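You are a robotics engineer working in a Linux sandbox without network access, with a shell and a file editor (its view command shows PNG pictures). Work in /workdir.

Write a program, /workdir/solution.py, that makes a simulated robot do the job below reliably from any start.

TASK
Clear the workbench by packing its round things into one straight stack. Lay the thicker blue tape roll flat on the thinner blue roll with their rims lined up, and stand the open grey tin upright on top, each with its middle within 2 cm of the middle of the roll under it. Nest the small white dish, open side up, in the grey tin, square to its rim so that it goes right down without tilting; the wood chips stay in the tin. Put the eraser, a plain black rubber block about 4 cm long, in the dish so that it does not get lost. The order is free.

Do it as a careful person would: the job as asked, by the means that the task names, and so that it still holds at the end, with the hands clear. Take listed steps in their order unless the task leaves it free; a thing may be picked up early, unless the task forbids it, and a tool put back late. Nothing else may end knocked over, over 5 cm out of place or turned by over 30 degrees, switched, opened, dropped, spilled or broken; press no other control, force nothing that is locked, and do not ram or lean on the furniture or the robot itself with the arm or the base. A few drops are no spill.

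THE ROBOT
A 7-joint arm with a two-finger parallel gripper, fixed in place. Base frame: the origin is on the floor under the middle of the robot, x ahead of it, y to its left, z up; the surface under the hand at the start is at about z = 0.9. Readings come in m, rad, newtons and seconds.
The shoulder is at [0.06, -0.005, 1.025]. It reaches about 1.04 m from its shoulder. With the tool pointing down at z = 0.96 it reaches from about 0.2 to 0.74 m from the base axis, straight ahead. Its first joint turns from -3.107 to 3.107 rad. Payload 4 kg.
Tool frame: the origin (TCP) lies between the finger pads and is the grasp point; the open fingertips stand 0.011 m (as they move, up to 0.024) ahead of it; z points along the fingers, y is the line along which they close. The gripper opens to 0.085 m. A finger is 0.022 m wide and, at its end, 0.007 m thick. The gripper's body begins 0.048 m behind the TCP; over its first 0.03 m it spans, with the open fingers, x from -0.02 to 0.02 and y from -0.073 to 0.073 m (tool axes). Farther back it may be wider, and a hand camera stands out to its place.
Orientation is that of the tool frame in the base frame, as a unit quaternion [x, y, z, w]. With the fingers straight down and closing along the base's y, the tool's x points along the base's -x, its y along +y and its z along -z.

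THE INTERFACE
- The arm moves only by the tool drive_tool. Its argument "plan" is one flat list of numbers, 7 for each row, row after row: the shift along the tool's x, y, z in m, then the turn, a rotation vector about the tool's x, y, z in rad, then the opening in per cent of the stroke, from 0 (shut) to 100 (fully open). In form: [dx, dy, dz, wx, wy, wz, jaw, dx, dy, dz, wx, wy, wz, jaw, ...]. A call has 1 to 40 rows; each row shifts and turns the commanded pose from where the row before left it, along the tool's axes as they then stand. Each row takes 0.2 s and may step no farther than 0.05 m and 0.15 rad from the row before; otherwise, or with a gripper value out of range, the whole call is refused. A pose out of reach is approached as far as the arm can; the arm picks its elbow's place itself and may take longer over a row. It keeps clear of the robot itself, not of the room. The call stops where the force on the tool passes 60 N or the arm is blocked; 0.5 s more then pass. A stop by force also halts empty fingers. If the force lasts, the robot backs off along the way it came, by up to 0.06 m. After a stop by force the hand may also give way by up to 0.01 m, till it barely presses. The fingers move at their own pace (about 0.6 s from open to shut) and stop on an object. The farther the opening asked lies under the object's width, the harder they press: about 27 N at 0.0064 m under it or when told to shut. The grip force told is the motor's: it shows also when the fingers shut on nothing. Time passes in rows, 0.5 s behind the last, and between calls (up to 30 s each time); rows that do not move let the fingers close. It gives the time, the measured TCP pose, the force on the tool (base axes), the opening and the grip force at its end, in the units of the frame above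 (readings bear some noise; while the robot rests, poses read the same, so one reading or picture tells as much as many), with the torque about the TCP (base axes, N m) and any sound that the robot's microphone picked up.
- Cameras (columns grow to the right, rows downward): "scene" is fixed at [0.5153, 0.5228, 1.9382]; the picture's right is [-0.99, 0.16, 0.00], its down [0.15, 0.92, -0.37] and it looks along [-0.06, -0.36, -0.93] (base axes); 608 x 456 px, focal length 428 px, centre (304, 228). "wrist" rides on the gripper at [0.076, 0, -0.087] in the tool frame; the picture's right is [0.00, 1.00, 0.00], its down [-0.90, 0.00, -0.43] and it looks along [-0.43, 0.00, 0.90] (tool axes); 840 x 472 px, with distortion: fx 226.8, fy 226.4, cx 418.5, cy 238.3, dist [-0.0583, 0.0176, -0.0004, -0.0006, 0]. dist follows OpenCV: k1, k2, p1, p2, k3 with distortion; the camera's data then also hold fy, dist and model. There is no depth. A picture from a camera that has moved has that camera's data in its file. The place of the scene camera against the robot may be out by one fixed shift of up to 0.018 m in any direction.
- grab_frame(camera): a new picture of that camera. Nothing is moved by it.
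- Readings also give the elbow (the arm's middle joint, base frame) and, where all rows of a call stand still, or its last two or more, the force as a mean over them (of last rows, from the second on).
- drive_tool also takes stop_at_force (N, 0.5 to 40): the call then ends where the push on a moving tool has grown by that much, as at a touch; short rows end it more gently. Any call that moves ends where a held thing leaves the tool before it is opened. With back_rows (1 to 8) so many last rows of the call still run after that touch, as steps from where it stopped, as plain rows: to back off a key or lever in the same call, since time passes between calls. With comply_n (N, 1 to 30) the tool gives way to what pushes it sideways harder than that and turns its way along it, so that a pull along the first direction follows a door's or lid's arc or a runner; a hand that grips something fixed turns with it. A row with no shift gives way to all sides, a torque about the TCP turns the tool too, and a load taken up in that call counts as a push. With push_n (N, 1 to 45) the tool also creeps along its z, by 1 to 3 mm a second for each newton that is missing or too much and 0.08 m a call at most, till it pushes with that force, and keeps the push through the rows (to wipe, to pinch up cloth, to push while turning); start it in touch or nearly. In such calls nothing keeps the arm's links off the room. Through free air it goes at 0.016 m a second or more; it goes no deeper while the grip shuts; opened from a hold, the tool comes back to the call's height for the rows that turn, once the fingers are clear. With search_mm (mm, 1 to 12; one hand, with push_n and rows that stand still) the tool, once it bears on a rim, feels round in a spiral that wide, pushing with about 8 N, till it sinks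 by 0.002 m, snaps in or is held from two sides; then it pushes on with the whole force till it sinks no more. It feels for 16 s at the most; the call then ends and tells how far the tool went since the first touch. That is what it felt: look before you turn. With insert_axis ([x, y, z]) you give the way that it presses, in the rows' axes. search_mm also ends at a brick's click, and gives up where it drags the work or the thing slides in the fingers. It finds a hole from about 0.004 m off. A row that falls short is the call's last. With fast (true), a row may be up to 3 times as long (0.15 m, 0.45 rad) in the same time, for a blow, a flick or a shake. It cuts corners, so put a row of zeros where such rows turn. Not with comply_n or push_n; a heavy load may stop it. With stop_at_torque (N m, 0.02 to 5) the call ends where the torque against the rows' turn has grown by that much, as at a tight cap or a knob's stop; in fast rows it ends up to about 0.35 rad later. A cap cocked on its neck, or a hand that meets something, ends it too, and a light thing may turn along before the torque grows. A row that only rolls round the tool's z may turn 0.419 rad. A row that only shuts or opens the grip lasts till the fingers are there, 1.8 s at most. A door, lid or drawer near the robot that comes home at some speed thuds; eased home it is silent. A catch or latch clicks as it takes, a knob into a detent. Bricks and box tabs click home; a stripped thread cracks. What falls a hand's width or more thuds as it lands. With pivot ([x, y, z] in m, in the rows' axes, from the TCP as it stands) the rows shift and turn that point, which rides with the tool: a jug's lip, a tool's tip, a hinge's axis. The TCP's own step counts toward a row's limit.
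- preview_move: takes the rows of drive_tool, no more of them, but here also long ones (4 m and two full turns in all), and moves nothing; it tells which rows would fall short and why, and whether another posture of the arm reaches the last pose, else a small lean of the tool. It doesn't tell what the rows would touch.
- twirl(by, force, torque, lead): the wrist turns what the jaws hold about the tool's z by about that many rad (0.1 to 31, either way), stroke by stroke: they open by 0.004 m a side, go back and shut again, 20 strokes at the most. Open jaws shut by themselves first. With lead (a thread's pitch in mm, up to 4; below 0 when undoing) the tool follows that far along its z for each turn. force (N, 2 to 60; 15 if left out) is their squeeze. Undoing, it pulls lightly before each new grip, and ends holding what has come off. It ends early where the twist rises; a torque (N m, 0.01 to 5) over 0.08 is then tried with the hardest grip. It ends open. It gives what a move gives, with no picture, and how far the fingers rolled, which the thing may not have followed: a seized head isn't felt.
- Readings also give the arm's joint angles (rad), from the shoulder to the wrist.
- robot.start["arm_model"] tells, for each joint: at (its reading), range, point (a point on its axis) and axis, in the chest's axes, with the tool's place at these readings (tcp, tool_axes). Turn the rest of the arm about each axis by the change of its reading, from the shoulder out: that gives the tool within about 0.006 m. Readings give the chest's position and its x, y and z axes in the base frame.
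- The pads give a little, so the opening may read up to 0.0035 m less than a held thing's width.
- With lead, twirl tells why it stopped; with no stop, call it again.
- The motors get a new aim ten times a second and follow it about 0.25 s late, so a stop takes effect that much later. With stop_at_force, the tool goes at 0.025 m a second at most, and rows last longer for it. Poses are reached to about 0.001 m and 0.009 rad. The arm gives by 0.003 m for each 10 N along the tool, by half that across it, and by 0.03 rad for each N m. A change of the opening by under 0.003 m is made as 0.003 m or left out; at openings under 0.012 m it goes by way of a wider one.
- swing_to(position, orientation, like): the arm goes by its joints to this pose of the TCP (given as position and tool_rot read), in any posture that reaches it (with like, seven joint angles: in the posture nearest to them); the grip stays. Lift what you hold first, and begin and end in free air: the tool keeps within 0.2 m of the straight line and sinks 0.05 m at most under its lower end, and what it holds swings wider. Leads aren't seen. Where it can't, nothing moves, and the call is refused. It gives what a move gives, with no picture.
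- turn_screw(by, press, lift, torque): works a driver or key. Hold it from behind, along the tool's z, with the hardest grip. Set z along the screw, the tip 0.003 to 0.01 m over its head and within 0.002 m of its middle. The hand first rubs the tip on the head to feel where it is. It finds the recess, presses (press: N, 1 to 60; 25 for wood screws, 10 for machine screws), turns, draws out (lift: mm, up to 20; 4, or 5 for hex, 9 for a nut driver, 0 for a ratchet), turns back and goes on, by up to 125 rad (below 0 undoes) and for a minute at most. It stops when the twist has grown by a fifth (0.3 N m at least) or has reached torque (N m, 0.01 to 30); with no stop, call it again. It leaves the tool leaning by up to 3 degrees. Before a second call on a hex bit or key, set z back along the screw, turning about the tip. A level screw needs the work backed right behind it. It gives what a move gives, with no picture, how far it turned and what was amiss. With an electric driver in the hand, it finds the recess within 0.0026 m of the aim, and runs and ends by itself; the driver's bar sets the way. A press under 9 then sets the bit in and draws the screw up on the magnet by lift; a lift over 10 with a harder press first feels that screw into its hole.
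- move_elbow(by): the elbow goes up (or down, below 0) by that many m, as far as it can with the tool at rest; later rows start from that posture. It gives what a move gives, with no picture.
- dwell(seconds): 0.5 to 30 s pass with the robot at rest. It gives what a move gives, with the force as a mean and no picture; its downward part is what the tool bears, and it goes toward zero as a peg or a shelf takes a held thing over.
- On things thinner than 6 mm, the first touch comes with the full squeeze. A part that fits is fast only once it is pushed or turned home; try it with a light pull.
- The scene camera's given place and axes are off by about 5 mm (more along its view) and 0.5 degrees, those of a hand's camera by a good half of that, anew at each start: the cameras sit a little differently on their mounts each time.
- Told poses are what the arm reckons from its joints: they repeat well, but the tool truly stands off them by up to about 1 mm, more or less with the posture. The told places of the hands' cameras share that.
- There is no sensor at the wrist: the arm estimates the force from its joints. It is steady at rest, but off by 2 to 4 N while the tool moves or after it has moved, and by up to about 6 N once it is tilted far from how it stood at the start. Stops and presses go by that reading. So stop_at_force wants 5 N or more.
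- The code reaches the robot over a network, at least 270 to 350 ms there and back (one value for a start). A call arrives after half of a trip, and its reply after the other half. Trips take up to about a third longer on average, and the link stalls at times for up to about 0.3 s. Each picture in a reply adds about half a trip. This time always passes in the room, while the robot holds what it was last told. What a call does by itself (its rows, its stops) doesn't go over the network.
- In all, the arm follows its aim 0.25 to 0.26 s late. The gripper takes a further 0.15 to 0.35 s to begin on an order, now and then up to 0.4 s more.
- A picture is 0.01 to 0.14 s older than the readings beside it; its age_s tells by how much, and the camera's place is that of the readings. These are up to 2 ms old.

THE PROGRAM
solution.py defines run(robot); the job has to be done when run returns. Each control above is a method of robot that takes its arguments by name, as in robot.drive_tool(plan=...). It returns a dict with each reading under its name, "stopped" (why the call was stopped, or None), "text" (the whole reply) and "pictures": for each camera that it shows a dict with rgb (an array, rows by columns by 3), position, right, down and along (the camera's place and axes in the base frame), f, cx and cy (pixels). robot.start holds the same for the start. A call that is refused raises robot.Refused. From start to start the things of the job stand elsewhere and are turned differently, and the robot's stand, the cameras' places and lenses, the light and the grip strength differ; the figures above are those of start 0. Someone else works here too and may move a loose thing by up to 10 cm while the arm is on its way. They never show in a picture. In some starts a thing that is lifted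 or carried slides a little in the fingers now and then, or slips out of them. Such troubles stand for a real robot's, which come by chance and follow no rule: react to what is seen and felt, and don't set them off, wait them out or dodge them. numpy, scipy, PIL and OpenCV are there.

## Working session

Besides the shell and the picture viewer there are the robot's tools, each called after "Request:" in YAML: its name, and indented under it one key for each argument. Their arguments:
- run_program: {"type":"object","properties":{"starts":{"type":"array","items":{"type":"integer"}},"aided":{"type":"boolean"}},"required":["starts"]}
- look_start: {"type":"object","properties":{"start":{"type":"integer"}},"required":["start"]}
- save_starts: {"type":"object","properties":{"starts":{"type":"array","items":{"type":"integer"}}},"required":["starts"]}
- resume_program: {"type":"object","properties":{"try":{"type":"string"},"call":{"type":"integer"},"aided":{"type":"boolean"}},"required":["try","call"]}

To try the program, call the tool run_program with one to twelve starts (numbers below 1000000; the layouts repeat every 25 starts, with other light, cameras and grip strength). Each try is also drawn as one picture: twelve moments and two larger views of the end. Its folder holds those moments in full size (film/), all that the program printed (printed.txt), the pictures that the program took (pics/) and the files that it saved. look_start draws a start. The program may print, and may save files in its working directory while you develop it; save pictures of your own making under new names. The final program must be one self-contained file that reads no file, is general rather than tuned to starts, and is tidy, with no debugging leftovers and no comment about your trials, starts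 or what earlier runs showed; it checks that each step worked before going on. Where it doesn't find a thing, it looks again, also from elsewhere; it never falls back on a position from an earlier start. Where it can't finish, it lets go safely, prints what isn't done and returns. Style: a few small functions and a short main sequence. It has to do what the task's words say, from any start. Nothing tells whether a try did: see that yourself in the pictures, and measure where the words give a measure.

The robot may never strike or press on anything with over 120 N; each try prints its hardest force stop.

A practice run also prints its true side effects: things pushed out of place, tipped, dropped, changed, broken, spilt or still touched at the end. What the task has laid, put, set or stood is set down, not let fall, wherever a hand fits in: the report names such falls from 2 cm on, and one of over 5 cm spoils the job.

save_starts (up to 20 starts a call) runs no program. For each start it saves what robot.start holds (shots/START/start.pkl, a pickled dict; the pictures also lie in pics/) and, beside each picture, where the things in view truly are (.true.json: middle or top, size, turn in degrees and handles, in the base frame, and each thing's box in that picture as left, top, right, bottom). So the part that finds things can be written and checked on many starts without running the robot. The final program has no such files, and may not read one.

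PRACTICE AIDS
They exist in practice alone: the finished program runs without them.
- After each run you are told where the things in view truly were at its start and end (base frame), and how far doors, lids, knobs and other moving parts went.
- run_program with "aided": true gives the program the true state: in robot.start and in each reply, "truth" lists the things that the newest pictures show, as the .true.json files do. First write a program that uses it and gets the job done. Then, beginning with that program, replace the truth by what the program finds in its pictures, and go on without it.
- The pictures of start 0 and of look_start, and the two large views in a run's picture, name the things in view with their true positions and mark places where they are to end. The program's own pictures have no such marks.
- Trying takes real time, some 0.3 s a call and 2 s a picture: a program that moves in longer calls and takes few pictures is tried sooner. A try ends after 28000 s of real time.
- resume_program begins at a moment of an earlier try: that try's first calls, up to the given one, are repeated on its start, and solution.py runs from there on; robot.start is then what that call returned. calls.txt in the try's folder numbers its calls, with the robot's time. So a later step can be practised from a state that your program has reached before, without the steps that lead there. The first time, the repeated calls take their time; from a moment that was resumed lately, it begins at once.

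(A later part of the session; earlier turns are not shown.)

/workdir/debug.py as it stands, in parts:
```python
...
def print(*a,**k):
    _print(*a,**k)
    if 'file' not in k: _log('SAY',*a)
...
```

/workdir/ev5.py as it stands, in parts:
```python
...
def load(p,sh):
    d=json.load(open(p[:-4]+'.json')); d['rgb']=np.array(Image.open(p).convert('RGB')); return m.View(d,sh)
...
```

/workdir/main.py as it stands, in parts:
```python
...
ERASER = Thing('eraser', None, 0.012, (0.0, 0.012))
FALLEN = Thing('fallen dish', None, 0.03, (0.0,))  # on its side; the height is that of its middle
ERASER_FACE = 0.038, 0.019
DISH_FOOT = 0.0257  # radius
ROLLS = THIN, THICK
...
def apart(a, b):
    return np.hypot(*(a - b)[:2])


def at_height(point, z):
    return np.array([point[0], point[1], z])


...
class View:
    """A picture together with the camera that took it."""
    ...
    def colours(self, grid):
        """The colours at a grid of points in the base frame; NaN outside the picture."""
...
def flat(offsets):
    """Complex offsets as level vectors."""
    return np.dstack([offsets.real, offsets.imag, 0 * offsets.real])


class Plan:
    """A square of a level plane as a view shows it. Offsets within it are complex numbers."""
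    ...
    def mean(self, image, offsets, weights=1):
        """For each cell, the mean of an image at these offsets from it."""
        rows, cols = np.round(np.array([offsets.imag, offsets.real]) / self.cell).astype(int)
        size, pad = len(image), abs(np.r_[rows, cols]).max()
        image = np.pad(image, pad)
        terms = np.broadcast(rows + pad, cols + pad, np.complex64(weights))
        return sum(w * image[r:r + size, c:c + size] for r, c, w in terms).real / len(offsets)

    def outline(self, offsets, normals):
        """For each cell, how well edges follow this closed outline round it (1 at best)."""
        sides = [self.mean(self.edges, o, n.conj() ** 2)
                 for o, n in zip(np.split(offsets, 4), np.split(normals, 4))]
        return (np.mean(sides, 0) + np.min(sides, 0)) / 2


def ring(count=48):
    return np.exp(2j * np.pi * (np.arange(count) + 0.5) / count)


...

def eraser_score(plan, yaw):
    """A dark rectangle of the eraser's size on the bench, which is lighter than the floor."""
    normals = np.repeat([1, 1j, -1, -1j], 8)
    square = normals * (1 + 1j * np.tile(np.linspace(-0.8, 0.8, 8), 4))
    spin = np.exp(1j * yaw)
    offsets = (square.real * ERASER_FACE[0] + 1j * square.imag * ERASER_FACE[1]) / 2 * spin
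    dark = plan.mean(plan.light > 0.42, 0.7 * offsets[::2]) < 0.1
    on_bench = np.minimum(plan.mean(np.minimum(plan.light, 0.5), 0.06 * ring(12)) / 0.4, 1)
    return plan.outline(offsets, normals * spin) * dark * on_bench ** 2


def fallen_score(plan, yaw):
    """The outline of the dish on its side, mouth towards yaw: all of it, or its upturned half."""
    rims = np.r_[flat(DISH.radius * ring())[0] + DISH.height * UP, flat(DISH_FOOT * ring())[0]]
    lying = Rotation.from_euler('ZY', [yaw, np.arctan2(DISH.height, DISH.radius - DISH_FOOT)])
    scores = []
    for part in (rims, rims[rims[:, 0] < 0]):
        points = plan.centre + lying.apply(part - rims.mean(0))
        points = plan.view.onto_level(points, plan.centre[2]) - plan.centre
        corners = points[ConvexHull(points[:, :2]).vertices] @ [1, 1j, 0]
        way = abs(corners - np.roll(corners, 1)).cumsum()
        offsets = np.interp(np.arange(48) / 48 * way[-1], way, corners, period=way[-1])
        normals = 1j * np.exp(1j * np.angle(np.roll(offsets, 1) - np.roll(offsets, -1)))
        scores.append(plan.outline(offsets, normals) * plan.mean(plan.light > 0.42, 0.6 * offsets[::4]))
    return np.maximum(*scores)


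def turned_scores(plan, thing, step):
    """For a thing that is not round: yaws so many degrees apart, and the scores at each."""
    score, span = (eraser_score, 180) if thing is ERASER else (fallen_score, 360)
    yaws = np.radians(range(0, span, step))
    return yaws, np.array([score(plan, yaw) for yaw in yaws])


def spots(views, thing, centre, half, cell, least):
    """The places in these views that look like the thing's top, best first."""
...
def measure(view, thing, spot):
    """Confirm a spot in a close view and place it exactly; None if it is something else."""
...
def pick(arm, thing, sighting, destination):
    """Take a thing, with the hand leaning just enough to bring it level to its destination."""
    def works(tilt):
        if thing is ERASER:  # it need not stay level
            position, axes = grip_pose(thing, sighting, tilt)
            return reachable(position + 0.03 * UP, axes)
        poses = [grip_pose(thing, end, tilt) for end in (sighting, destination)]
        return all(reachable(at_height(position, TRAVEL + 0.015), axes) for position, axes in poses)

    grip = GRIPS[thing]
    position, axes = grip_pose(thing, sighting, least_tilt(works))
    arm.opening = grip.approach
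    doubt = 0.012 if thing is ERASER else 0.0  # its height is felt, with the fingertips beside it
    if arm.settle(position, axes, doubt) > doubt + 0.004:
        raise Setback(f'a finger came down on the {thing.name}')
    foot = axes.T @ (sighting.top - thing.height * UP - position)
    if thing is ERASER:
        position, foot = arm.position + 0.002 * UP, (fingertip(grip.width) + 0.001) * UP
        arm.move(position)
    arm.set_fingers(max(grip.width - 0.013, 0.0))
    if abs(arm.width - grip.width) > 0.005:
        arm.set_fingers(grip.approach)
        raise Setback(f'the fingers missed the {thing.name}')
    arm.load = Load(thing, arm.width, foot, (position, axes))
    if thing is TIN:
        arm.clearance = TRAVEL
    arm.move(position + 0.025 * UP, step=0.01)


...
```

Request:
resume_program:
  try: "022_start100"
  call: 79
  aided: true

```text
start 100: the program ran to its end; ended at 373 s after 134 calls; force stops 0; side effects: none; picture: runs/037_start100/film.png
truly, at the start (base frame, m): blue masking tape roll middle [0.48, 0.37, 0.971], turned -45.0 degrees; masking tape middle [0.699, 0.198, 0.912], turned 42.0 degrees; scrap tin middle [0.664, -0.084, 0.93], turned -63.0 degrees; white oil dish middle [0.62, 0.041, 0.918], turned 40.0 degrees; black eraser middle [0.303, 0.592, 0.914], turned -39.0 degrees; mahogany offcut middle [0.228, 0.282, 0.933], turned -90.0 degrees; inner handscrew handle middle [0.38, 0.39, 0.927], turned to -0.0 degrees (shut 0.0, open 360.0); blue pencil middle [0.381, 0.32, 0.906], turned -117.0 degrees; spiral notepad middle [0.336, 0.429, 0.905], turned -111.0 degrees; loose ebony fretboard middle [0.268, 0.483, 0.912], turned -132.0 degrees; wooden handscrew clamp middle [0.438, 0.387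, 0.925], turned -108.0 degrees; green bench mat middle [0.247, 0.483, 0.901], turned -45.0 degrees; fret spacing card middle [0.425, 0.211, 0.902], turned -107.0 degrees; small glue bottle middle [0.246, 0.52, 0.911], turned -133.0 degrees; handscrew jaw middle [0.49, 0.386, 0.925], turned to -0.0 degrees (shut -12.0, open 38.0); guitar neck middle [0.04, 0.516, 0.976], turned 63.0 degrees
truly, at the end (base frame, m): blue masking tape roll middle [0.698, 0.198, 0.949], turned -63.0 degrees; masking tape middle [0.699, 0.198, 0.912], turned 42.0 degrees; scrap tin middle [0.695, 0.193, 1.003], turned -34.0 degrees; white oil dish middle [0.695, 0.192, 1.018], turned 52.0 degrees; black eraser middle [0.695, 0.193, 1.014], turned -156.0 degrees; wood chip middle [0.685, 0.177, 0.981], turned -34.0 degrees; fret spacing card middle [0.425, 0.211, 0.902], turned -107.0 degrees; outer handscrew handle middle [0.553, 0.333, 0.926], turned to 0.0 degrees (shut 0.0, open 360.0); blue pencil middle [0.381, 0.32, 0.906], turned -117.0 degrees; wooden handscrew clamp middle [0.438, 0.387, 0.925], turned -108.0 degrees; handscrew jaw middle [0.49, 0.386, 0.925], turned to -0.0 degrees (shut -12.0, open 38.0); inner handscrew handle middle [0.38, 0.39, 0.927], turned to -0.0 degrees (shut 0.0, open 360.0); mahogany offcut middle [0.228, 0.282, 0.933], turned -90.0 degrees; spiral notepad middle [0.336, 0.429, 0.905], turned -111.0 degrees
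truly, parts that move: inner handscrew handle turns from 0 (shut) to 360 (open) degrees: -0 at the start, -0 to -0 on the way, -0 at the end; handscrew jaw turns from -12 (shut) to 38 (open) degrees: -0 at the start, -0 to -0 on the way, -0 at the end; outer handscrew handle turns from 0 (shut) to 360 (open) degrees: 0 at the start, 0 to 0 on the way, 0 at the end; blue bar clamp pad slides from 0 (shut) to 25 (open) mm: -0 at the start, -0 to -0 on the way, -0 at the end; blue bar clamp jaw slides from 0 (shut) to 420 (open) mm: 0 at the start, 0 to 0 on the way, 0 at the end; blue bar clamp handle turns from 0 (shut) to 360 (open) degrees: -0 at the start, -0 to -0 on the way, -0 at the end; grey bar clamp pad slides from 0 (shut) to 25 (open) mm: 0 at the start, 0 to 0 on the way, 0 at the end; vice jaw slides from 0 (shut) to 130 (open) mm: 14 at the start, 14 to 14 on the way, 14 at the end
Done.
```

Request:
resume_program:
  try: "030_start138"
  call: 90
  aided: true

```text
start 138: the program ran to its end; ended at 292 s after 72 calls; force stops 0; side effects: none; picture: runs/038_start138/film.png
truly, at the start (base frame, m): blue masking tape roll middle [0.516, 0.405, 0.971], turned -45.0 degrees; masking tape middle [0.827, 0.178, 0.912], turned 92.0 degrees; scrap tin middle [0.798, 0.013, 0.93], turned -134.0 degrees; white oil dish middle [0.56, 0.064, 0.918], turned -27.0 degrees; black eraser middle [0.339, 0.627, 0.914], turned -39.0 degrees; mahogany offcut middle [0.263, 0.317, 0.933], turned -90.0 degrees; loose ebony fretboard middle [0.304, 0.518, 0.912], turned -132.0 degrees; guitar neck middle [0.076, 0.551, 0.976], turned 63.0 degrees; green bench mat middle [0.282, 0.519, 0.901], turned -45.0 degrees; inner handscrew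 handle middle [0.416, 0.425, 0.927], turned to -0.0 degrees (shut 0.0, open 360.0); spiral notepad middle [0.371, 0.464, 0.905], turned -111.0 degrees; blue pencil middle [0.417, 0.356, 0.906], turned -117.0 degrees; small glue bottle middle [0.282, 0.555, 0.911], turned -133.0 degrees; wooden handscrew clamp middle [0.473, 0.422, 0.925], turned -108.0 degrees; fret spacing card middle [0.46, 0.246, 0.902], turned -107.0 degrees; try square middle [0.373, 0.597, 0.911], turned -28.0 degrees
truly, at the end (base frame, m): blue masking tape roll middle [0.832, 0.18, 0.949], turned -74.0 degrees; masking tape middle [0.827, 0.178, 0.912], turned 92.0 degrees; scrap tin middle [0.834, 0.174, 1.003], turned -120.0 degrees; white oil dish middle [0.835, 0.174, 1.015], turned -17.0 degrees; black eraser middle [0.836, 0.172, 1.006], turned -147.0 degrees; fret spacing card middle [0.46, 0.246, 0.902], turned -107.0 degrees; outer handscrew handle middle [0.588, 0.369, 0.926], turned to -0.0 degrees (shut 0.0, open 360.0); blue pencil middle [0.417, 0.356, 0.906], turned -117.0 degrees; mahogany offcut middle [0.263, 0.317, 0.933], turned -90.0 degrees; wooden handscrew clamp middle [0.473, 0.422, 0.925], turned -108.0 degrees; handscrew jaw middle [0.525, 0.421, 0.925], turned to -0.0 degrees (shut -12.0, open 38.0); inner handscrew handle middle [0.416, 0.425, 0.927], turned to 0.0 degrees (shut 0.0, open 360.0)
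truly, parts that move: inner handscrew handle turns from 0 (shut) to 360 (open) degrees: -0 at the start, -0 to -0 on the way, 0 at the end; outer handscrew handle turns from 0 (shut) to 360 (open) degrees: -0 at the start, -0 to -0 on the way, -0 at the end; handscrew jaw turns from -12 (shut) to 38 (open) degrees: -0 at the start, -0 to -0 on the way, -0 at the end
Done.
```

```bash
cd /workdir && cat runs/02[2-9]*/printed.txt runs/030*/printed.txt runs/01*/printed.txt runs/02[01]*/printed.txt 2>/dev/null | grep -i setback | sort | uniq -c | sort -rn | head -20; ls -d runs/01* runs/02* runs/030* | wc -l; for f in $(grep -l "eraser slipped" runs/0[12]*/log.txt runs/030*/log.txt); do echo $f; grep -A40 "eraser slipped" $f | grep -E "MOVED eraser|FOUND eraser" | head -2 | sed 's/  */ /g' | cut -c1-130; done
```

```text
     28 Setback: cannot find the tin
     24 Setback: cannot find the dish
     14 Setback: cannot find the thin roll
     11 Setback: cannot find the eraser
      8 Setback: the dish slipped out of the fingers
      4 Setback: the tin slipped out of the fingers
      3 Setback: the eraser slipped out of the fingers
      3 Setback: the arm fell short
      2 Setback: the tin did not come to rest on the thick roll
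      1 Setback: the views of the wrist camera do not agree
      1 Setback: the views of the thick roll do not agree
      1 Setback: the thick roll did not come to rest on the thin roll
      1 Setback: the fingers missed the eraser
      1 Setback: the eraser did not come to rest on the dish
      1 Setback: the dish did not come to rest on the tin
      1 Setback: stopped in row 3: the held thing left the tool; the commanded pose is now the measured one
      1 Setback: stopped in row 1: the held thing left the tool; the commanded pose is now the measured one
      1 Setback: cannot carry the eraser that far
      1 Setback: a finger came down on the eraser
      1 <run_path>.Setback: the views of the wrist camera do not agree
102
runs/011_start18/log.txt
runs/026_start121/log.txt
128.8 FOUND eraser [0.5925 0.2829 0.924 ] err [ 0.5 -1.1 12. ] yaw err -0.4 calls 9
```

```bash
cd /workdir && for f in $(grep -l "eraser slipped" runs/0[123]*/printed.txt); do d=$(dirname $f); echo "== $d"; grep -i -E "setback|done" $f | uniq -c | cut -c1-100; grep -E "END|RESULT" $d/log.txt 2>/dev/null| sed 's/  */ /g' | cut -c1-260; done; grep -l "cannot find the eraser" runs/0[123]*/printed.txt; grep -l "cannot find the dish" runs/0[123]*/printed.txt;  grep -l "cannot find the tin" runs/0[123]*/printed.txt
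```

```text
== runs/011_start18
      1 Setback: cannot carry the eraser that far
      1 Setback: the eraser slipped out of the fingers
     11 Setback: cannot find the eraser
786.6 END cpu 47 thick roll [0.733, -0.199, 0.949] t0 | thin roll [0.729, -0.201, 0.912] t0 | tin [0.586, -0.229, 0.93] t0 | dish [0.374, -0.031, 0.918] t0 | eraser [0.737, -0.123, 0.92] t90
== runs/022_start105
      1 Setback: the eraser slipped out of the fingers
      1 Setback: a finger came down on the eraser
      1 Setback: the fingers missed the eraser
      1 Done.
== runs/026_start121
      1 Setback: the eraser slipped out of the fingers
      1 Setback: the dish slipped out of the fingers
      1 Done.
291.3 END cpu 7 thick roll [0.787, 0.305, 0.949] t0 | thin roll [0.784, 0.308, 0.912] t0 | tin [0.789, 0.301, 1.003] t0 | dish [0.789, 0.301, 1.017] t1 | eraser [0.788, 0.304, 1.009] t1
291.3 RESULT thick roll [ 3. -3. 37.] t0 tin [ 2. -4. 54.] t0 dish [ 0. 0. 14.] t1 eraser [-1. 3. -8.] t1
runs/011_start18/printed.txt
runs/022_start100/printed.txt
runs/030_start138/printed.txt
runs/031_start1/printed.txt
runs/031_start5/printed.txt
runs/020_start37/printed.txt
runs/020_start38/printed.txt
runs/022_start111/printed.txt
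```

```bash
cd /workdir && ls runs/022_start105/ runs/011_start18; awk '{print $1,$2,$4}' runs/022_start105/calls.txt | tr '\n' ';' | cut -c1-2600; echo; ls runs/022_start105/pics | grep png | sort -n | tr '\n' ' '
```

```text
runs/011_start18:
calls.txt
film
film.png
log.txt
pics
pics.jsonl
printed.txt
solution.py

runs/022_start105/:
calls.txt
film
film.png
pics
printed.txt
solution.py
1 8.1 swing_to;2 8.4 grab_frame;3 12.2 drive_tool;4 12.6 grab_frame;5 13.9 drive_tool;6 14.3 grab_frame;7 17.6 drive_tool;8 18.0 grab_frame;9 21.5 drive_tool;10 21.8 grab_frame;11 25.2 drive_tool;12 25.5 grab_frame;13 28.9 drive_tool;14 29.2 grab_frame;15 32.9 drive_tool;16 33.2 grab_frame;17 33.7 grab_frame;18 37.6 drive_tool;19 38.0 grab_frame;20 41.4 drive_tool;21 41.8 grab_frame;22 43.0 drive_tool;23 43.4 grab_frame;24 45.0 drive_tool;25 47.4 drive_tool;26 49.6 drive_tool;27 51.3 drive_tool;28 52.7 drive_tool;29 53.9 drive_tool;30 56.5 drive_tool;31 56.8 grab_frame;32 58.7 drive_tool;33 62.1 drive_tool;34 64.6 drive_tool;35 66.0 drive_tool;36 67.7 drive_tool;37 69.0 drive_tool;38 70.5 drive_tool;39 70.8 grab_frame;40 71.4 grab_frame;41 73.7 drive_tool;42 74.0 grab_frame;43 77.6 drive_tool;44 77.9 grab_frame;45 82.1 drive_tool;46 82.5 grab_frame;47 84.2 drive_tool;48 84.6 grab_frame;49 85.1 grab_frame;50 87.2 drive_tool;51 87.5 grab_frame;52 88.0 grab_frame;53 93.3 drive_tool;54 93.6 grab_frame;55 96.8 drive_tool;56 102.2 drive_tool;57 104.9 drive_tool;58 105.9 drive_tool;59 107.3 drive_tool;60 108.7 drive_tool;61 110.5 drive_tool;62 114.2 drive_tool;63 116.0 drive_tool;64 118.0 swing_to;65 120.4 drive_tool;66 120.7 grab_frame;67 125.2 drive_tool;68 125.5 grab_frame;69 127.5 drive_tool;70 127.9 grab_frame;71 129.4 drive_tool;72 129.7 grab_frame;73 131.4 drive_tool;74 131.7 grab_frame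;75 135.1 drive_tool;76 140.7 drive_tool;77 142.5 drive_tool;78 144.3 drive_tool;79 147.2 drive_tool;80 149.3 swing_to;81 152.9 drive_tool;82 153.2 grab_frame;83 156.8 drive_tool;84 157.1 grab_frame;85 160.5 drive_tool;86 165.5 drive_tool;87 167.9 drive_tool;88 168.9 drive_tool;89 170.5 drive_tool;90 172.1 drive_tool;91 174.1 drive_tool;92 177.3 drive_tool;93 179.0 swing_to;94 182.6 drive_tool;95 182.9 grab_frame;96 186.5 drive_tool;97 186.8 grab_frame;98 188.5 drive_tool;99 188.9 grab_frame;100 190.6 drive_tool;101 190.9 grab_frame;102 191.6 grab_frame;103 195.8 drive_tool;104 196.2 grab_frame;105 197.7 drive_tool;106 202.7 drive_tool;107 205.7 drive_tool;108 206.8 drive_tool;109 208.2 drive_tool;110 209.6 drive_tool;111 211.4 drive_tool;112 213.1 drive_tool;113 213.4 grab_frame;114 214.8 drive_tool;115 220.1 drive_tool;116 223.0 drive_tool;117 224.0 drive_tool;118 225.7 drive_tool;119 227.4 drive_tool;120 229.0 drive_tool;121 230.3 drive_tool;122 230.6 grab_frame;123 231.8 drive_tool;124 232.1 grab_frame;125 234.1 drive_tool;126 239.1 drive_tool;127 241.3 drive_tool;128 243.4 drive_tool;129 244.8 drive_tool;130 246.6 drive_tool;131 248.5 drive_tool;132 248.8 grab_frame;1

000_scene.png 000_wrist.png 003_scene.png 005_wrist.png 008_wrist.png 010_wrist.png 013_wrist.png 015_wrist.png 018_wrist.png 020_wrist.png 021_scene.png 023_wrist.png 026_wrist.png 028_wrist.png 038_wrist.png 049_wrist.png 050_scene.png 052_wrist.png 055_wrist.png 057_wrist.png 060_wrist.png 061_scene.png 063_wrist.png 064_scene.png 067_wrist.png 082_wrist.png 085_wrist.png 087_wrist.png 089_wrist.png 091_wrist.png 102_wrist.png 104_wrist.png 117_wrist.png 119_wrist.png 122_wrist.png 124_wrist.png 125_scene.png 127_wrist.png 137_wrist.png 148_wrist.png 150_wrist.png 159_wrist.png 168_wrist.png 175_wrist.png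 182_wrist.png 184_wrist.png 193_wrist.png 202_wrist.png 
```

```bash
cd /workdir && python3 - <<'E'
import json,glob,numpy as np
d='runs/011_start18'
files=sorted(glob.glob(d+'/pics/*.png'),key=lambda f:int(f.split('/')[-1].split('_')[0]))[2:]
n=0
for l,f in zip(open(d+'/pics.jsonl'),files):
    r=json.loads(l); e=r['truth'].get('eraser')
    if e and e['tilt']>60:
        c=json.load(open(f[:-4]+'.json')); off=np.hypot(*(np.array(c['position'])-e['centre'])[:2])
        if off<0.3 and n<12: print(f,round(off,3),e['centre'],e['yaw']); n+=1
E
```

```text
runs/011_start18/pics/089_wrist.png 0.012 [0.737, -0.123, 0.92] 113.0
runs/011_start18/pics/094_wrist.png 0.186 [0.737, -0.123, 0.92] 113.0
runs/011_start18/pics/096_wrist.png 0.001 [0.737, -0.123, 0.92] 113.0
runs/011_start18/pics/126_wrist.png 0.012 [0.737, -0.123, 0.92] 113.0
runs/011_start18/pics/128_wrist.png 0.186 [0.737, -0.123, 0.92] 113.0
runs/011_start18/pics/130_wrist.png 0.003 [0.737, -0.123, 0.92] 113.0
runs/011_start18/pics/160_wrist.png 0.014 [0.737, -0.123, 0.92] 113.0
runs/011_start18/pics/162_wrist.png 0.185 [0.737, -0.123, 0.92] 113.0
runs/011_start18/pics/165_wrist.png 0.005 [0.737, -0.123, 0.92] 113.0
runs/011_start18/pics/195_wrist.png 0.012 [0.737, -0.123, 0.92] 113.0
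runs/011_start18/pics/198_wrist.png 0.185 [0.737, -0.123, 0.92] 113.0
runs/011_start18/pics/201_wrist.png 0.003 [0.737, -0.123, 0.92] 113.0
```

```bash
cd /workdir && python3 - <<'E'
from PIL import Image
fs=['runs/022_start105/pics/%03d_wrist.png'%k for k in (87,91,104,119)]+['runs/011_start18/pics/%03d_wrist.png'%k for k in (89,96)]
W,H=630,354
im=Image.new('RGB',(W*2,H*3))
for i,f in enumerate(fs):
    im.paste(Image.open(f).convert('RGB').resize((W,H)),((i%2)*W,(i//2)*H))
im.save('v/er.png')
E
```

```text
(no output)
```

View /workdir/v/er.png

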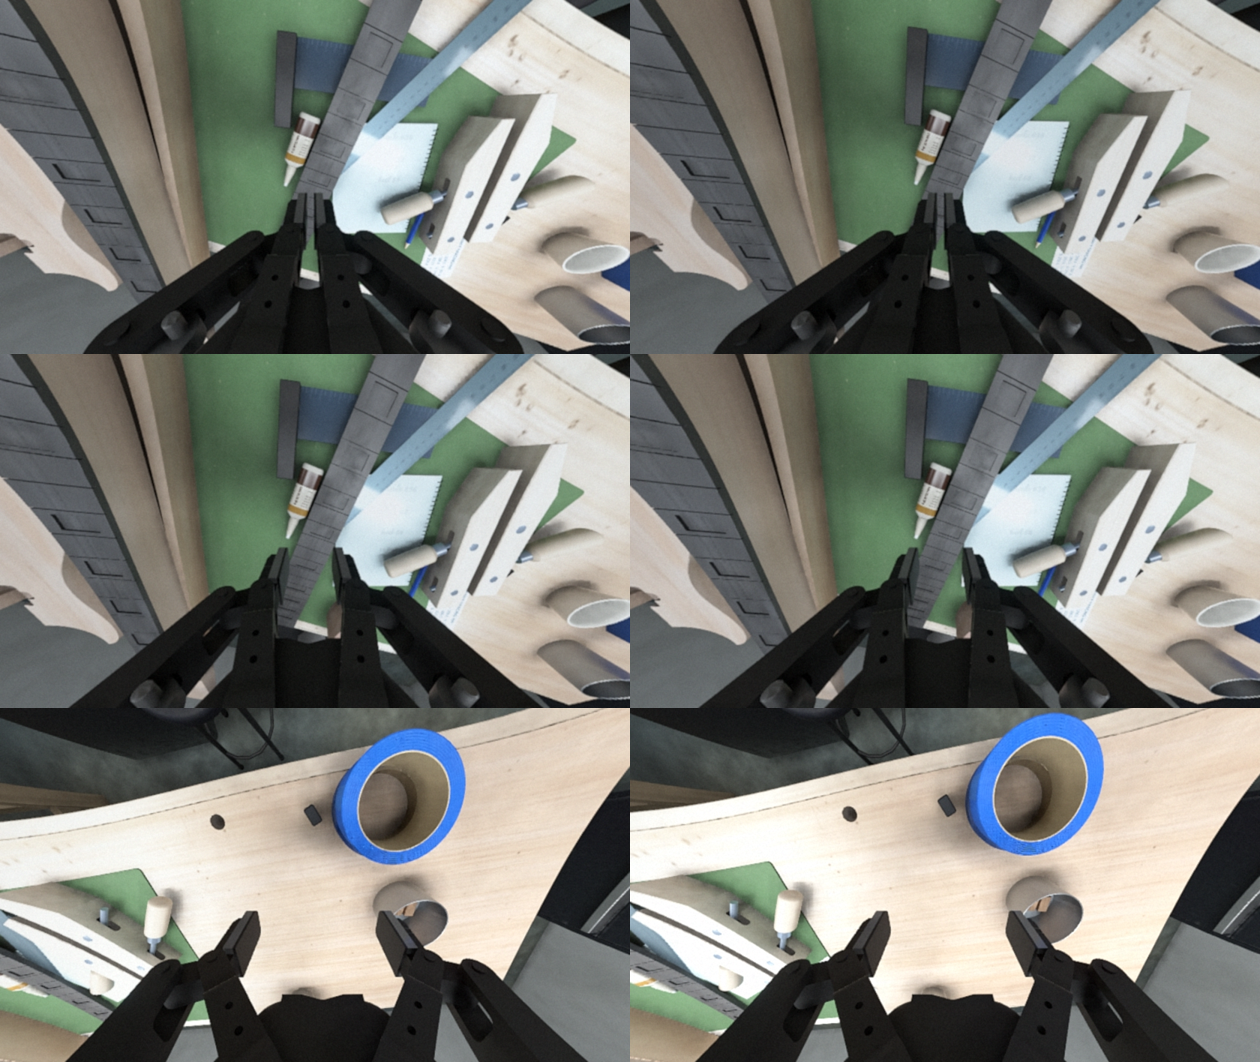

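```bash
cd /workdir && cat > ev6.py <<'E'
import json,numpy as np,main as m,cv2
from PIL import Image
def load(p):
    d=json.load(open(p[:-4]+'.json')); d['rgb']=np.array(Image.open(p).convert('RGB')); return m.View(d)
tiles=[]
for k in (67,85,87,89,91,102,104,117,119,122,124,127):
    v=load('runs/022_start105/pics/%03d_wrist.png'%k)
    c=m.at_height(v.eye,0.912)
    out=[]
    for s in m.spots([v],m.ERASER,c,0.15,0.0015,0.45)[:2]:
        p=m.Plan(v,s,0.07,0.001); y,S=m.turned_scores(p,m.ERASER,3); S*=abs(p.offsets)<0.005
        out.append('%s %.2f yaw %d'%(s.round(3),S.max(),np.degrees(y[S.max((1,2)).argmax()])))
    print(k,v.eye.round(3),out)
    q=m.Plan(v,c,0.075,0.0005); tiles.append(np.nan_to_num(v.colours(q.grid)).astype(np.uint8)[:300,:300])
Image.fromarray(np.vstack([np.hstack(tiles[i:i+4]) for i in (0,4,8)])).save('v/er2.png')
E
python3 ev6.py
```

```text
67 [0.31  0.588 1.124] ['[0.301 0.596 0.912] 0.81 yaw 141', '[0.266 0.551 0.912] 0.67 yaw 135']
85 [0.303 0.594 1.128] ['[0.287 0.579 0.924] 0.65 yaw 150']
87 [0.289 0.577 1.129] ['[0.286 0.574 0.924] 0.53 yaw 153']
89 [0.302 0.594 1.201] ['[0.286 0.576 0.924] 0.48 yaw 153']
91 [0.288 0.574 1.128] ['[0.285 0.577 0.912] 0.61 yaw 150']
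102 [0.644 0.171 1.125] []
104 [0.285 0.575 1.126] ['[0.285 0.577 0.924] 0.62 yaw 150']
117 [0.644 0.17  1.126] []
119 [0.287 0.575 1.126] ['[0.284 0.575 0.924] 0.60 yaw 150']
122 [0.287 0.574 1.209] []
124 [0.288 0.577 1.126] ['[0.285 0.575 0.924] 0.58 yaw 150']
127 [0.526 0.275 1.127] ['[0.52  0.283 0.924] 0.93 yaw 39']
```

View /workdir/v/er2.png

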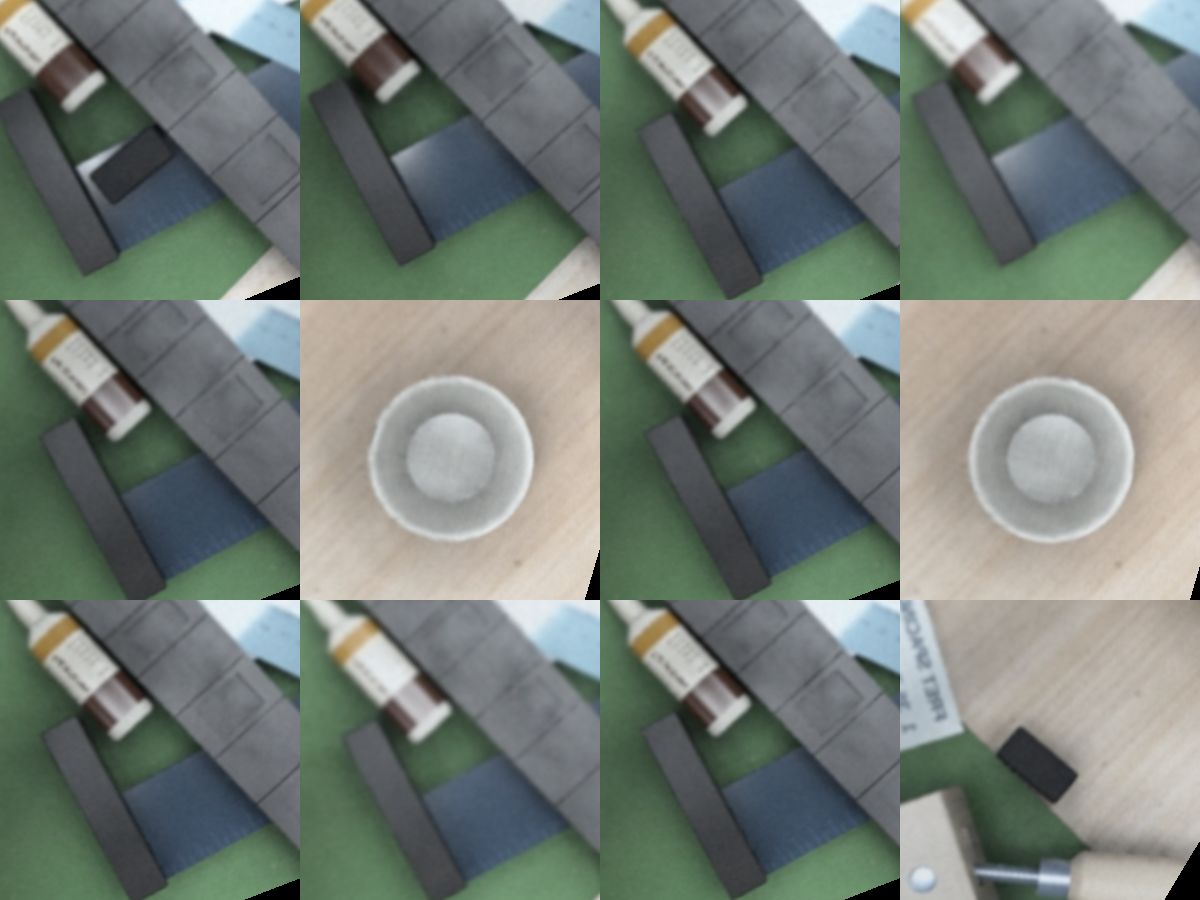

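```bash
cd /workdir && cat > ev7.py <<'E'
import json,glob,numpy as np,main as m,pickle
from PIL import Image
def load(p,sh):
    d=json.load(open(p[:-4]+'.json')); d['rgb']=np.array(Image.open(p).convert('RGB')); return m.View(d,sh)
def stats(v,s):
    p=m.Plan(v,s,0.07,0.001); y,S=m.turned_scores(p,m.ERASER,3); S*=abs(p.offsets)<0.005
    k,r,c=np.unravel_index(S.argmax(),S.shape)
    g=(np.linspace(-.012,.012,7)+1j*np.linspace(-.005,.005,5)[:,None])*np.exp(1j*y[k])
    col=v.colours(p.grid[r,c]+m.flat(g)).reshape(-1,3)
    return S.max(),col.mean(0),v.white
T=[];F=[];keep=[]
for d in sorted(glob.glob('runs/01[2-9]*')+glob.glob('runs/02*')+glob.glob('runs/03[012]*')):
    try: L=[json.loads(l) for l in open(d+'/pics.jsonl')]
    except Exception: continue
    files=sorted(glob.glob(d+'/pics/*.png'),key=lambda f:int(f.split('/')[-1].split('_')[0]))[2:]
    best=None
    for r,f in zip(L,files):
        if r['cam']=='wrist' and r.get('want')=='eraser' and 'eraser' in r['truth'] and not r['held']:
            e=np.array(r['truth']['eraser']['centre']); c=json.load(open(f[:-4]+'.json'))['position']
            if m.apart(e,np.array(c))<0.03 and c[2]<1.15 and r['truth']['eraser']['tilt']<30 and not best: best=(f,r['shift'],e)
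    if not best: continue
    keep.append(best)
    v=load(*best[:2]); e=best[2]
    for s in m.spots([v],m.ERASER,e,0.15,0.0015,0.45)[:3]:
        (T if m.apart(s,e)<0.01 else F).append((d[5:],s.round(3),*stats(v,s)))
for k in (85,91,104,119):
    v=load('runs/022_start105/pics/%03d_wrist.png'%k,(0,0,0)); s=np.array([0.286,0.577,0.918]); F.append(('105',s,*stats(v,s)))
pickle.dump((T,F,keep),open('v/er.pkl','wb'))
for name,A in (('true',T),('false',F)):
    sc=np.array([a[2] for a in A]); col=np.array([a[3] for a in A]); w=np.array([a[4] for a in A])
    q=[0,2,10,50,90,98,100]
    print(name,len(A)); print(' score',np.percentile(sc,q).round(2)); print(' light',np.percentile(col.mean(1)/w,q).round(2)); print(' chroma',np.percentile(np.ptp(col,axis=1)/(col.max(1)+20),q).round(2))
for a in F:
    if a[2]>0.55: print(a[0],a[1],a[2].round(2),a[3].round(),round(a[4]))
E
python3 ev7.py | cut -c1-120 | head -50
```

```text
true 80
 score [0.61 0.68 0.73 0.82 0.87 0.88 0.88]
 light [0.21 0.22 0.22 0.23 0.25 0.27 0.28]
 chroma [0.01 0.01 0.02 0.06 0.13 0.18 0.21]
false 46
 score [0.39 0.5  0.54 0.65 0.71 0.72 0.74]
 light [0.26 0.27 0.28 0.29 0.31 0.37 0.37]
 chroma [0.07 0.08 0.12 0.2  0.26 0.29 0.3 ]
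014_start12 [0.267 0.618 0.912] 0.61 [75. 63. 58.] 217
014_start6 [0.302 0.584 0.912] 0.72 [69. 59. 58.] 219
014_start9 [0.269 0.62  0.924] 0.6 [74. 61. 57.] 234
015_start13 [0.304 0.581 0.912] 0.67 [77. 62. 57.] 230
015_start16 [0.269 0.547 0.912] 0.7 [87. 67. 59.] 254
015_start21 [0.305 0.581 0.912] 0.61 [77. 64. 65.] 224
020_start29 [0.232 0.582 0.912] 0.69 [72. 61. 54.] 221
020_start30 [0.269 0.546 0.912] 0.57 [67. 57. 55.] 202
020_start32 [0.267 0.547 0.912] 0.74 [68. 62. 61.] 226
020_start34 [0.27  0.618 0.912] 0.68 [74. 59. 51.] 207
020_start37 [0.267 0.618 0.912] 0.71 [72. 63. 60.] 229
020_start38 [0.302 0.584 0.912] 0.63 [71. 60. 59.] 222
021_start2 [0.266 0.547 0.912] 0.56 [94. 74. 64.] 254
021_start37 [0.269 0.618 0.912] 0.67 [74. 65. 63.] 236
021_start4 [0.232 0.584 0.912] 0.59 [94. 74. 67.] 253
021_start8 [0.267 0.549 0.912] 0.62 [76. 64. 61.] 228
023_start107 [0.267 0.547 0.912] 0.67 [72. 67. 65.] 229
026_start113 [0.304 0.582 0.912] 0.64 [85. 67. 61.] 239
026_start114 [0.269 0.546 0.912] 0.65 [92. 72. 64.] 248
026_start121 [0.305 0.581 0.912] 0.67 [77. 63. 54.] 230
026_start122 [0.304 0.582 0.912] 0.68 [75. 62. 56.] 237
026_start123 [0.267 0.547 0.912] 0.7 [87. 66. 56.] 250
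028_start125 [0.267 0.547 0.912] 0.72 [61. 47. 40.] 193
028_start126 [0.269 0.546 0.912] 0.7 [71. 62. 57.] 237
028_start127 [0.269 0.547 0.912] 0.72 [73. 58. 55.] 224
028_start131 [0.304 0.581 0.912] 0.63 [69. 57. 55.] 211
028_start132 [0.267 0.547 0.912] 0.71 [73. 58. 54.] 221
028_start137 [0.269 0.617 0.912] 0.63 [83. 66. 57.] 231
029_start124 [0.304 0.582 0.912] 0.67 [75. 52. 46.] 206
030_start138 [0.303 0.582 0.912] 0.67 [80. 63. 54.] 229
030_start142 [0.267 0.618 0.912] 0.63 [69. 55. 51.] 201
031_start0 [0.269 0.547 0.912] 0.67 [79. 66. 59.] 233
031_start1 [0.27  0.546 0.912] 0.55 [91. 73. 63.] 253
031_start5 [0.266 0.547 0.912] 0.65 [88. 70. 60.] 238
032_start1 [0.269 0.547 0.912] 0.7 [92. 73. 62.] 252
032_start12 [0.267 0.618 0.912] 0.57 [79. 67. 62.] 222
032_start5 [0.267 0.547 0.912] 0.65 [85. 68. 58.] 235
105 [0.286 0.577 0.918] 0.62 [64. 85. 65.] 211
105 [0.286 0.577 0.918] 0.59 [68. 90. 69.] 210
105 [0.286 0.577 0.918] 0.59 [71. 95. 73.] 218
105 [0.286 0.577 0.918] 0.58 [73. 97. 74.] 223
```

```bash
cd /workdir && cat > ev8.py <<'E'
import json,glob,numpy as np,main as m,pickle
from PIL import Image
def load(p,sh):
    d=json.load(open(p[:-4]+'.json')); d['rgb']=np.array(Image.open(p).convert('RGB')); return m.View(d,sh)
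T,F,keep=pickle.load(open('v/er.pkl','rb'))
K={k[0].split('/')[1]:k for k in keep}
out={}
n105=iter((85,91,104,119))
for name,A in (('true',T),('false',F)):
    R=[]
    for a in A:
        v=load('runs/022_start105/pics/%03d_wrist.png'%next(n105),(0,0,0)) if a[0]=='105' else load(*K[a[0]][:2])
        p=m.Plan(v,a[1],0.07,0.001); y,S=m.turned_scores(p,m.ERASER,3); S*=abs(p.offsets)<0.005
        k,r,c=np.unravel_index(S.argmax(),S.shape)
        g=(np.linspace(-.014,.014,15)+1j*np.linspace(-.006,.006,7)[:,None])*np.exp(1j*y[k])
        col=v.colours(p.grid[r,c]+m.flat(g)).reshape(-1,3)
        R.append((col,v.white,S.max()))
    out[name]=R
pickle.dump(out,open('v/er8.pkl','wb'))
q=[0,2,10,50,90,98,100]
for name,R in out.items():
    print(name,len(R))
    for fn,f in dict(std=lambda c,w:np.log(c+15).std(0).max(),std2=lambda c,w:np.log(c+15).mean(1).std(),mx=lambda c,w:c.max(1).mean()/w,p90=lambda c,w:np.percentile(c.max(1),90)/w,stdw=lambda c,w:c.mean(1).std()/w).items():
        print('  ',fn,np.percentile([f(c,w) for c,w,s in R],q).round(3))
E
python3 ev8.py
```

```text
true 80
   std [0.026 0.027 0.032 0.037 0.043 0.047 0.05 ]
   std2 [0.022 0.024 0.028 0.033 0.039 0.043 0.047]
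   mx [0.215 0.219 0.229 0.245 0.269 0.28  0.285]
   p90 [0.228 0.229 0.24  0.257 0.281 0.295 0.302]
   stdw [0.006 0.007 0.008 0.01  0.012 0.013 0.014]
false 46
   std [0.074 0.074 0.271 0.344 0.395 0.439 0.458]
   std2 [0.071 0.073 0.236 0.31  0.364 0.393 0.417]
   mx [0.295 0.299 0.312 0.338 0.365 0.428 0.429]
   p90 [0.371 0.395 0.408 0.452 0.488 0.5   0.521]
   stdw [0.03  0.03  0.073 0.096 0.114 0.12  0.129]
```

```bash
cd /workdir && cp main.py main_v3.py && python3 - <<'E'
s=open('main.py').read()
old=s[s.index('def eraser_score'):s.index('def fallen_score')]
new='''def eraser_score(plan, yaw):
    """An evenly dark rectangle like a face of the eraser, on the bench, which is lighter than the floor."""
    normals, spin = np.repeat([1, 1j, -1, -1j], 8), np.exp(1j * yaw)
    square = normals * (1 + 1j * np.tile(np.linspace(-0.8, 0.8, 8), 4))
    scores = []
    for length, width in ERASER_FACES if plan.cell < 0.002 else ERASER_FACES[:1]:
        offsets = (square.real * length + 1j * square.imag * width) / 2 * spin
        bright, light, power = (plan.mean(image, 0.65 * offsets[::2])
                                for image in (plan.light > 0.42, plan.light, plan.light ** 2))
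        mottle = np.sqrt(abs(power - light ** 2)) / (20 * plan.cell)
        scores.append(plan.outline(offsets, normals * spin) * (bright < 0.1) / np.maximum(mottle, 1))
    on_bench = np.minimum(plan.mean(np.minimum(plan.light, 0.5), 0.06 * ring(12)) / 0.4, 1)
    return np.max(scores, 0) * on_bench ** 2


'''
s=s.replace(old,new)
s=s.replace("ERASER_FACE = 0.038, 0.019\n","ERASER_FACES = (0.038, 0.019), (0.038, 0.012), (0.02, 0.012)\n")
s=s.replace("    if abs(arm.width - grip.width) > 0.005:\n","    if abs(arm.width - grip.width) > (0.01 if thing is ERASER else 0.005):  # it may lie on its edge\n")
open('main.py','w').write(s)
E
cat > ev9.py <<'E'
import json,glob,numpy as np,main as m,main_v3 as o,pickle,time
from PIL import Image
def load(p,sh=(0,0,0),M=m):
    d=json.load(open(p[:-4]+'.json')); d['rgb']=np.array(Image.open(p).convert('RGB')); return M.View(d,sh)
T,F,keep=pickle.load(open('v/er.pkl','rb'))
def sc(v,s):
    p=m.Plan(v,s,0.07,0.001); y,S=m.turned_scores(p,m.ERASER,3); S*=abs(p.offsets)<0.005; return S.max()
def coarse(v,e):
    t,f=0,(0,None)
    for z in (0.912,0.924):
        p=m.Plan(v,m.at_height(e,z),0.15,0.0015); s=m.turned_scores(p,m.ERASER,10)[1].max(0)
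        near=abs(p.offsets)<0.008; far=abs(p.offsets)>0.02
        t=max(t,(s*near).max()); k=np.unravel_index((s*far).argmax(),s.shape)
        if s[k]>f[0]: f=(s[k],p.grid[k])
    return t,f
R=[]
t0=time.time()
for f,sh,e in keep:
    v=load(f,sh); t,(fs,fp)=coarse(v,e)
    s=m.spots([v],m.ERASER,e,0.03,0.0015,0.3)
    r=m.measure(v,m.ERASER,s[0]) 
    R.append((t,sc(v,s[0]),fs,sc(v,fp),m.apart(r.top,e)*1000 if r else 99))
    if R[-1][3]>0.55: print(f,fp.round(3),np.round(R[-1],2))
print(time.time()-t0)
for n,c in zip(('true coarse','true fine','false coarse','false fine','err'),np.array(R).T): print(n,np.percentile(c,[0,2,10,50,90,98,100]).round(2))
for k in (85,91,104,119):
    v=load('runs/022_start105/pics/%03d_wrist.png'%k); print(k,sc(v,np.array([0.286,0.577,0.918])).round(2),coarse(v,np.array([0.286,0.577,0.918])))
for k in (89,96,126,130):
    v=load('runs/011_start18/pics/%03d_wrist.png'%k); e=np.array([0.737,-0.123,0.924]); s=m.spots([v],m.ERASER,e,0.15,0.0015,0.3)
    r=m.measure(v,m.ERASER,s[0]); print(k,coarse(v,e),sc(v,s[0]).round(2),r and (r.top.round(4),np.degrees(r.yaw).round()))
E
python3 ev9.py
```

```text
Traceback (most recent call last):
  File "/workdir/ev9.py", line 21, in <module>
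    r=m.measure(v,m.ERASER,s[0])
                           ~^^^
IndexError: list index out of range
```

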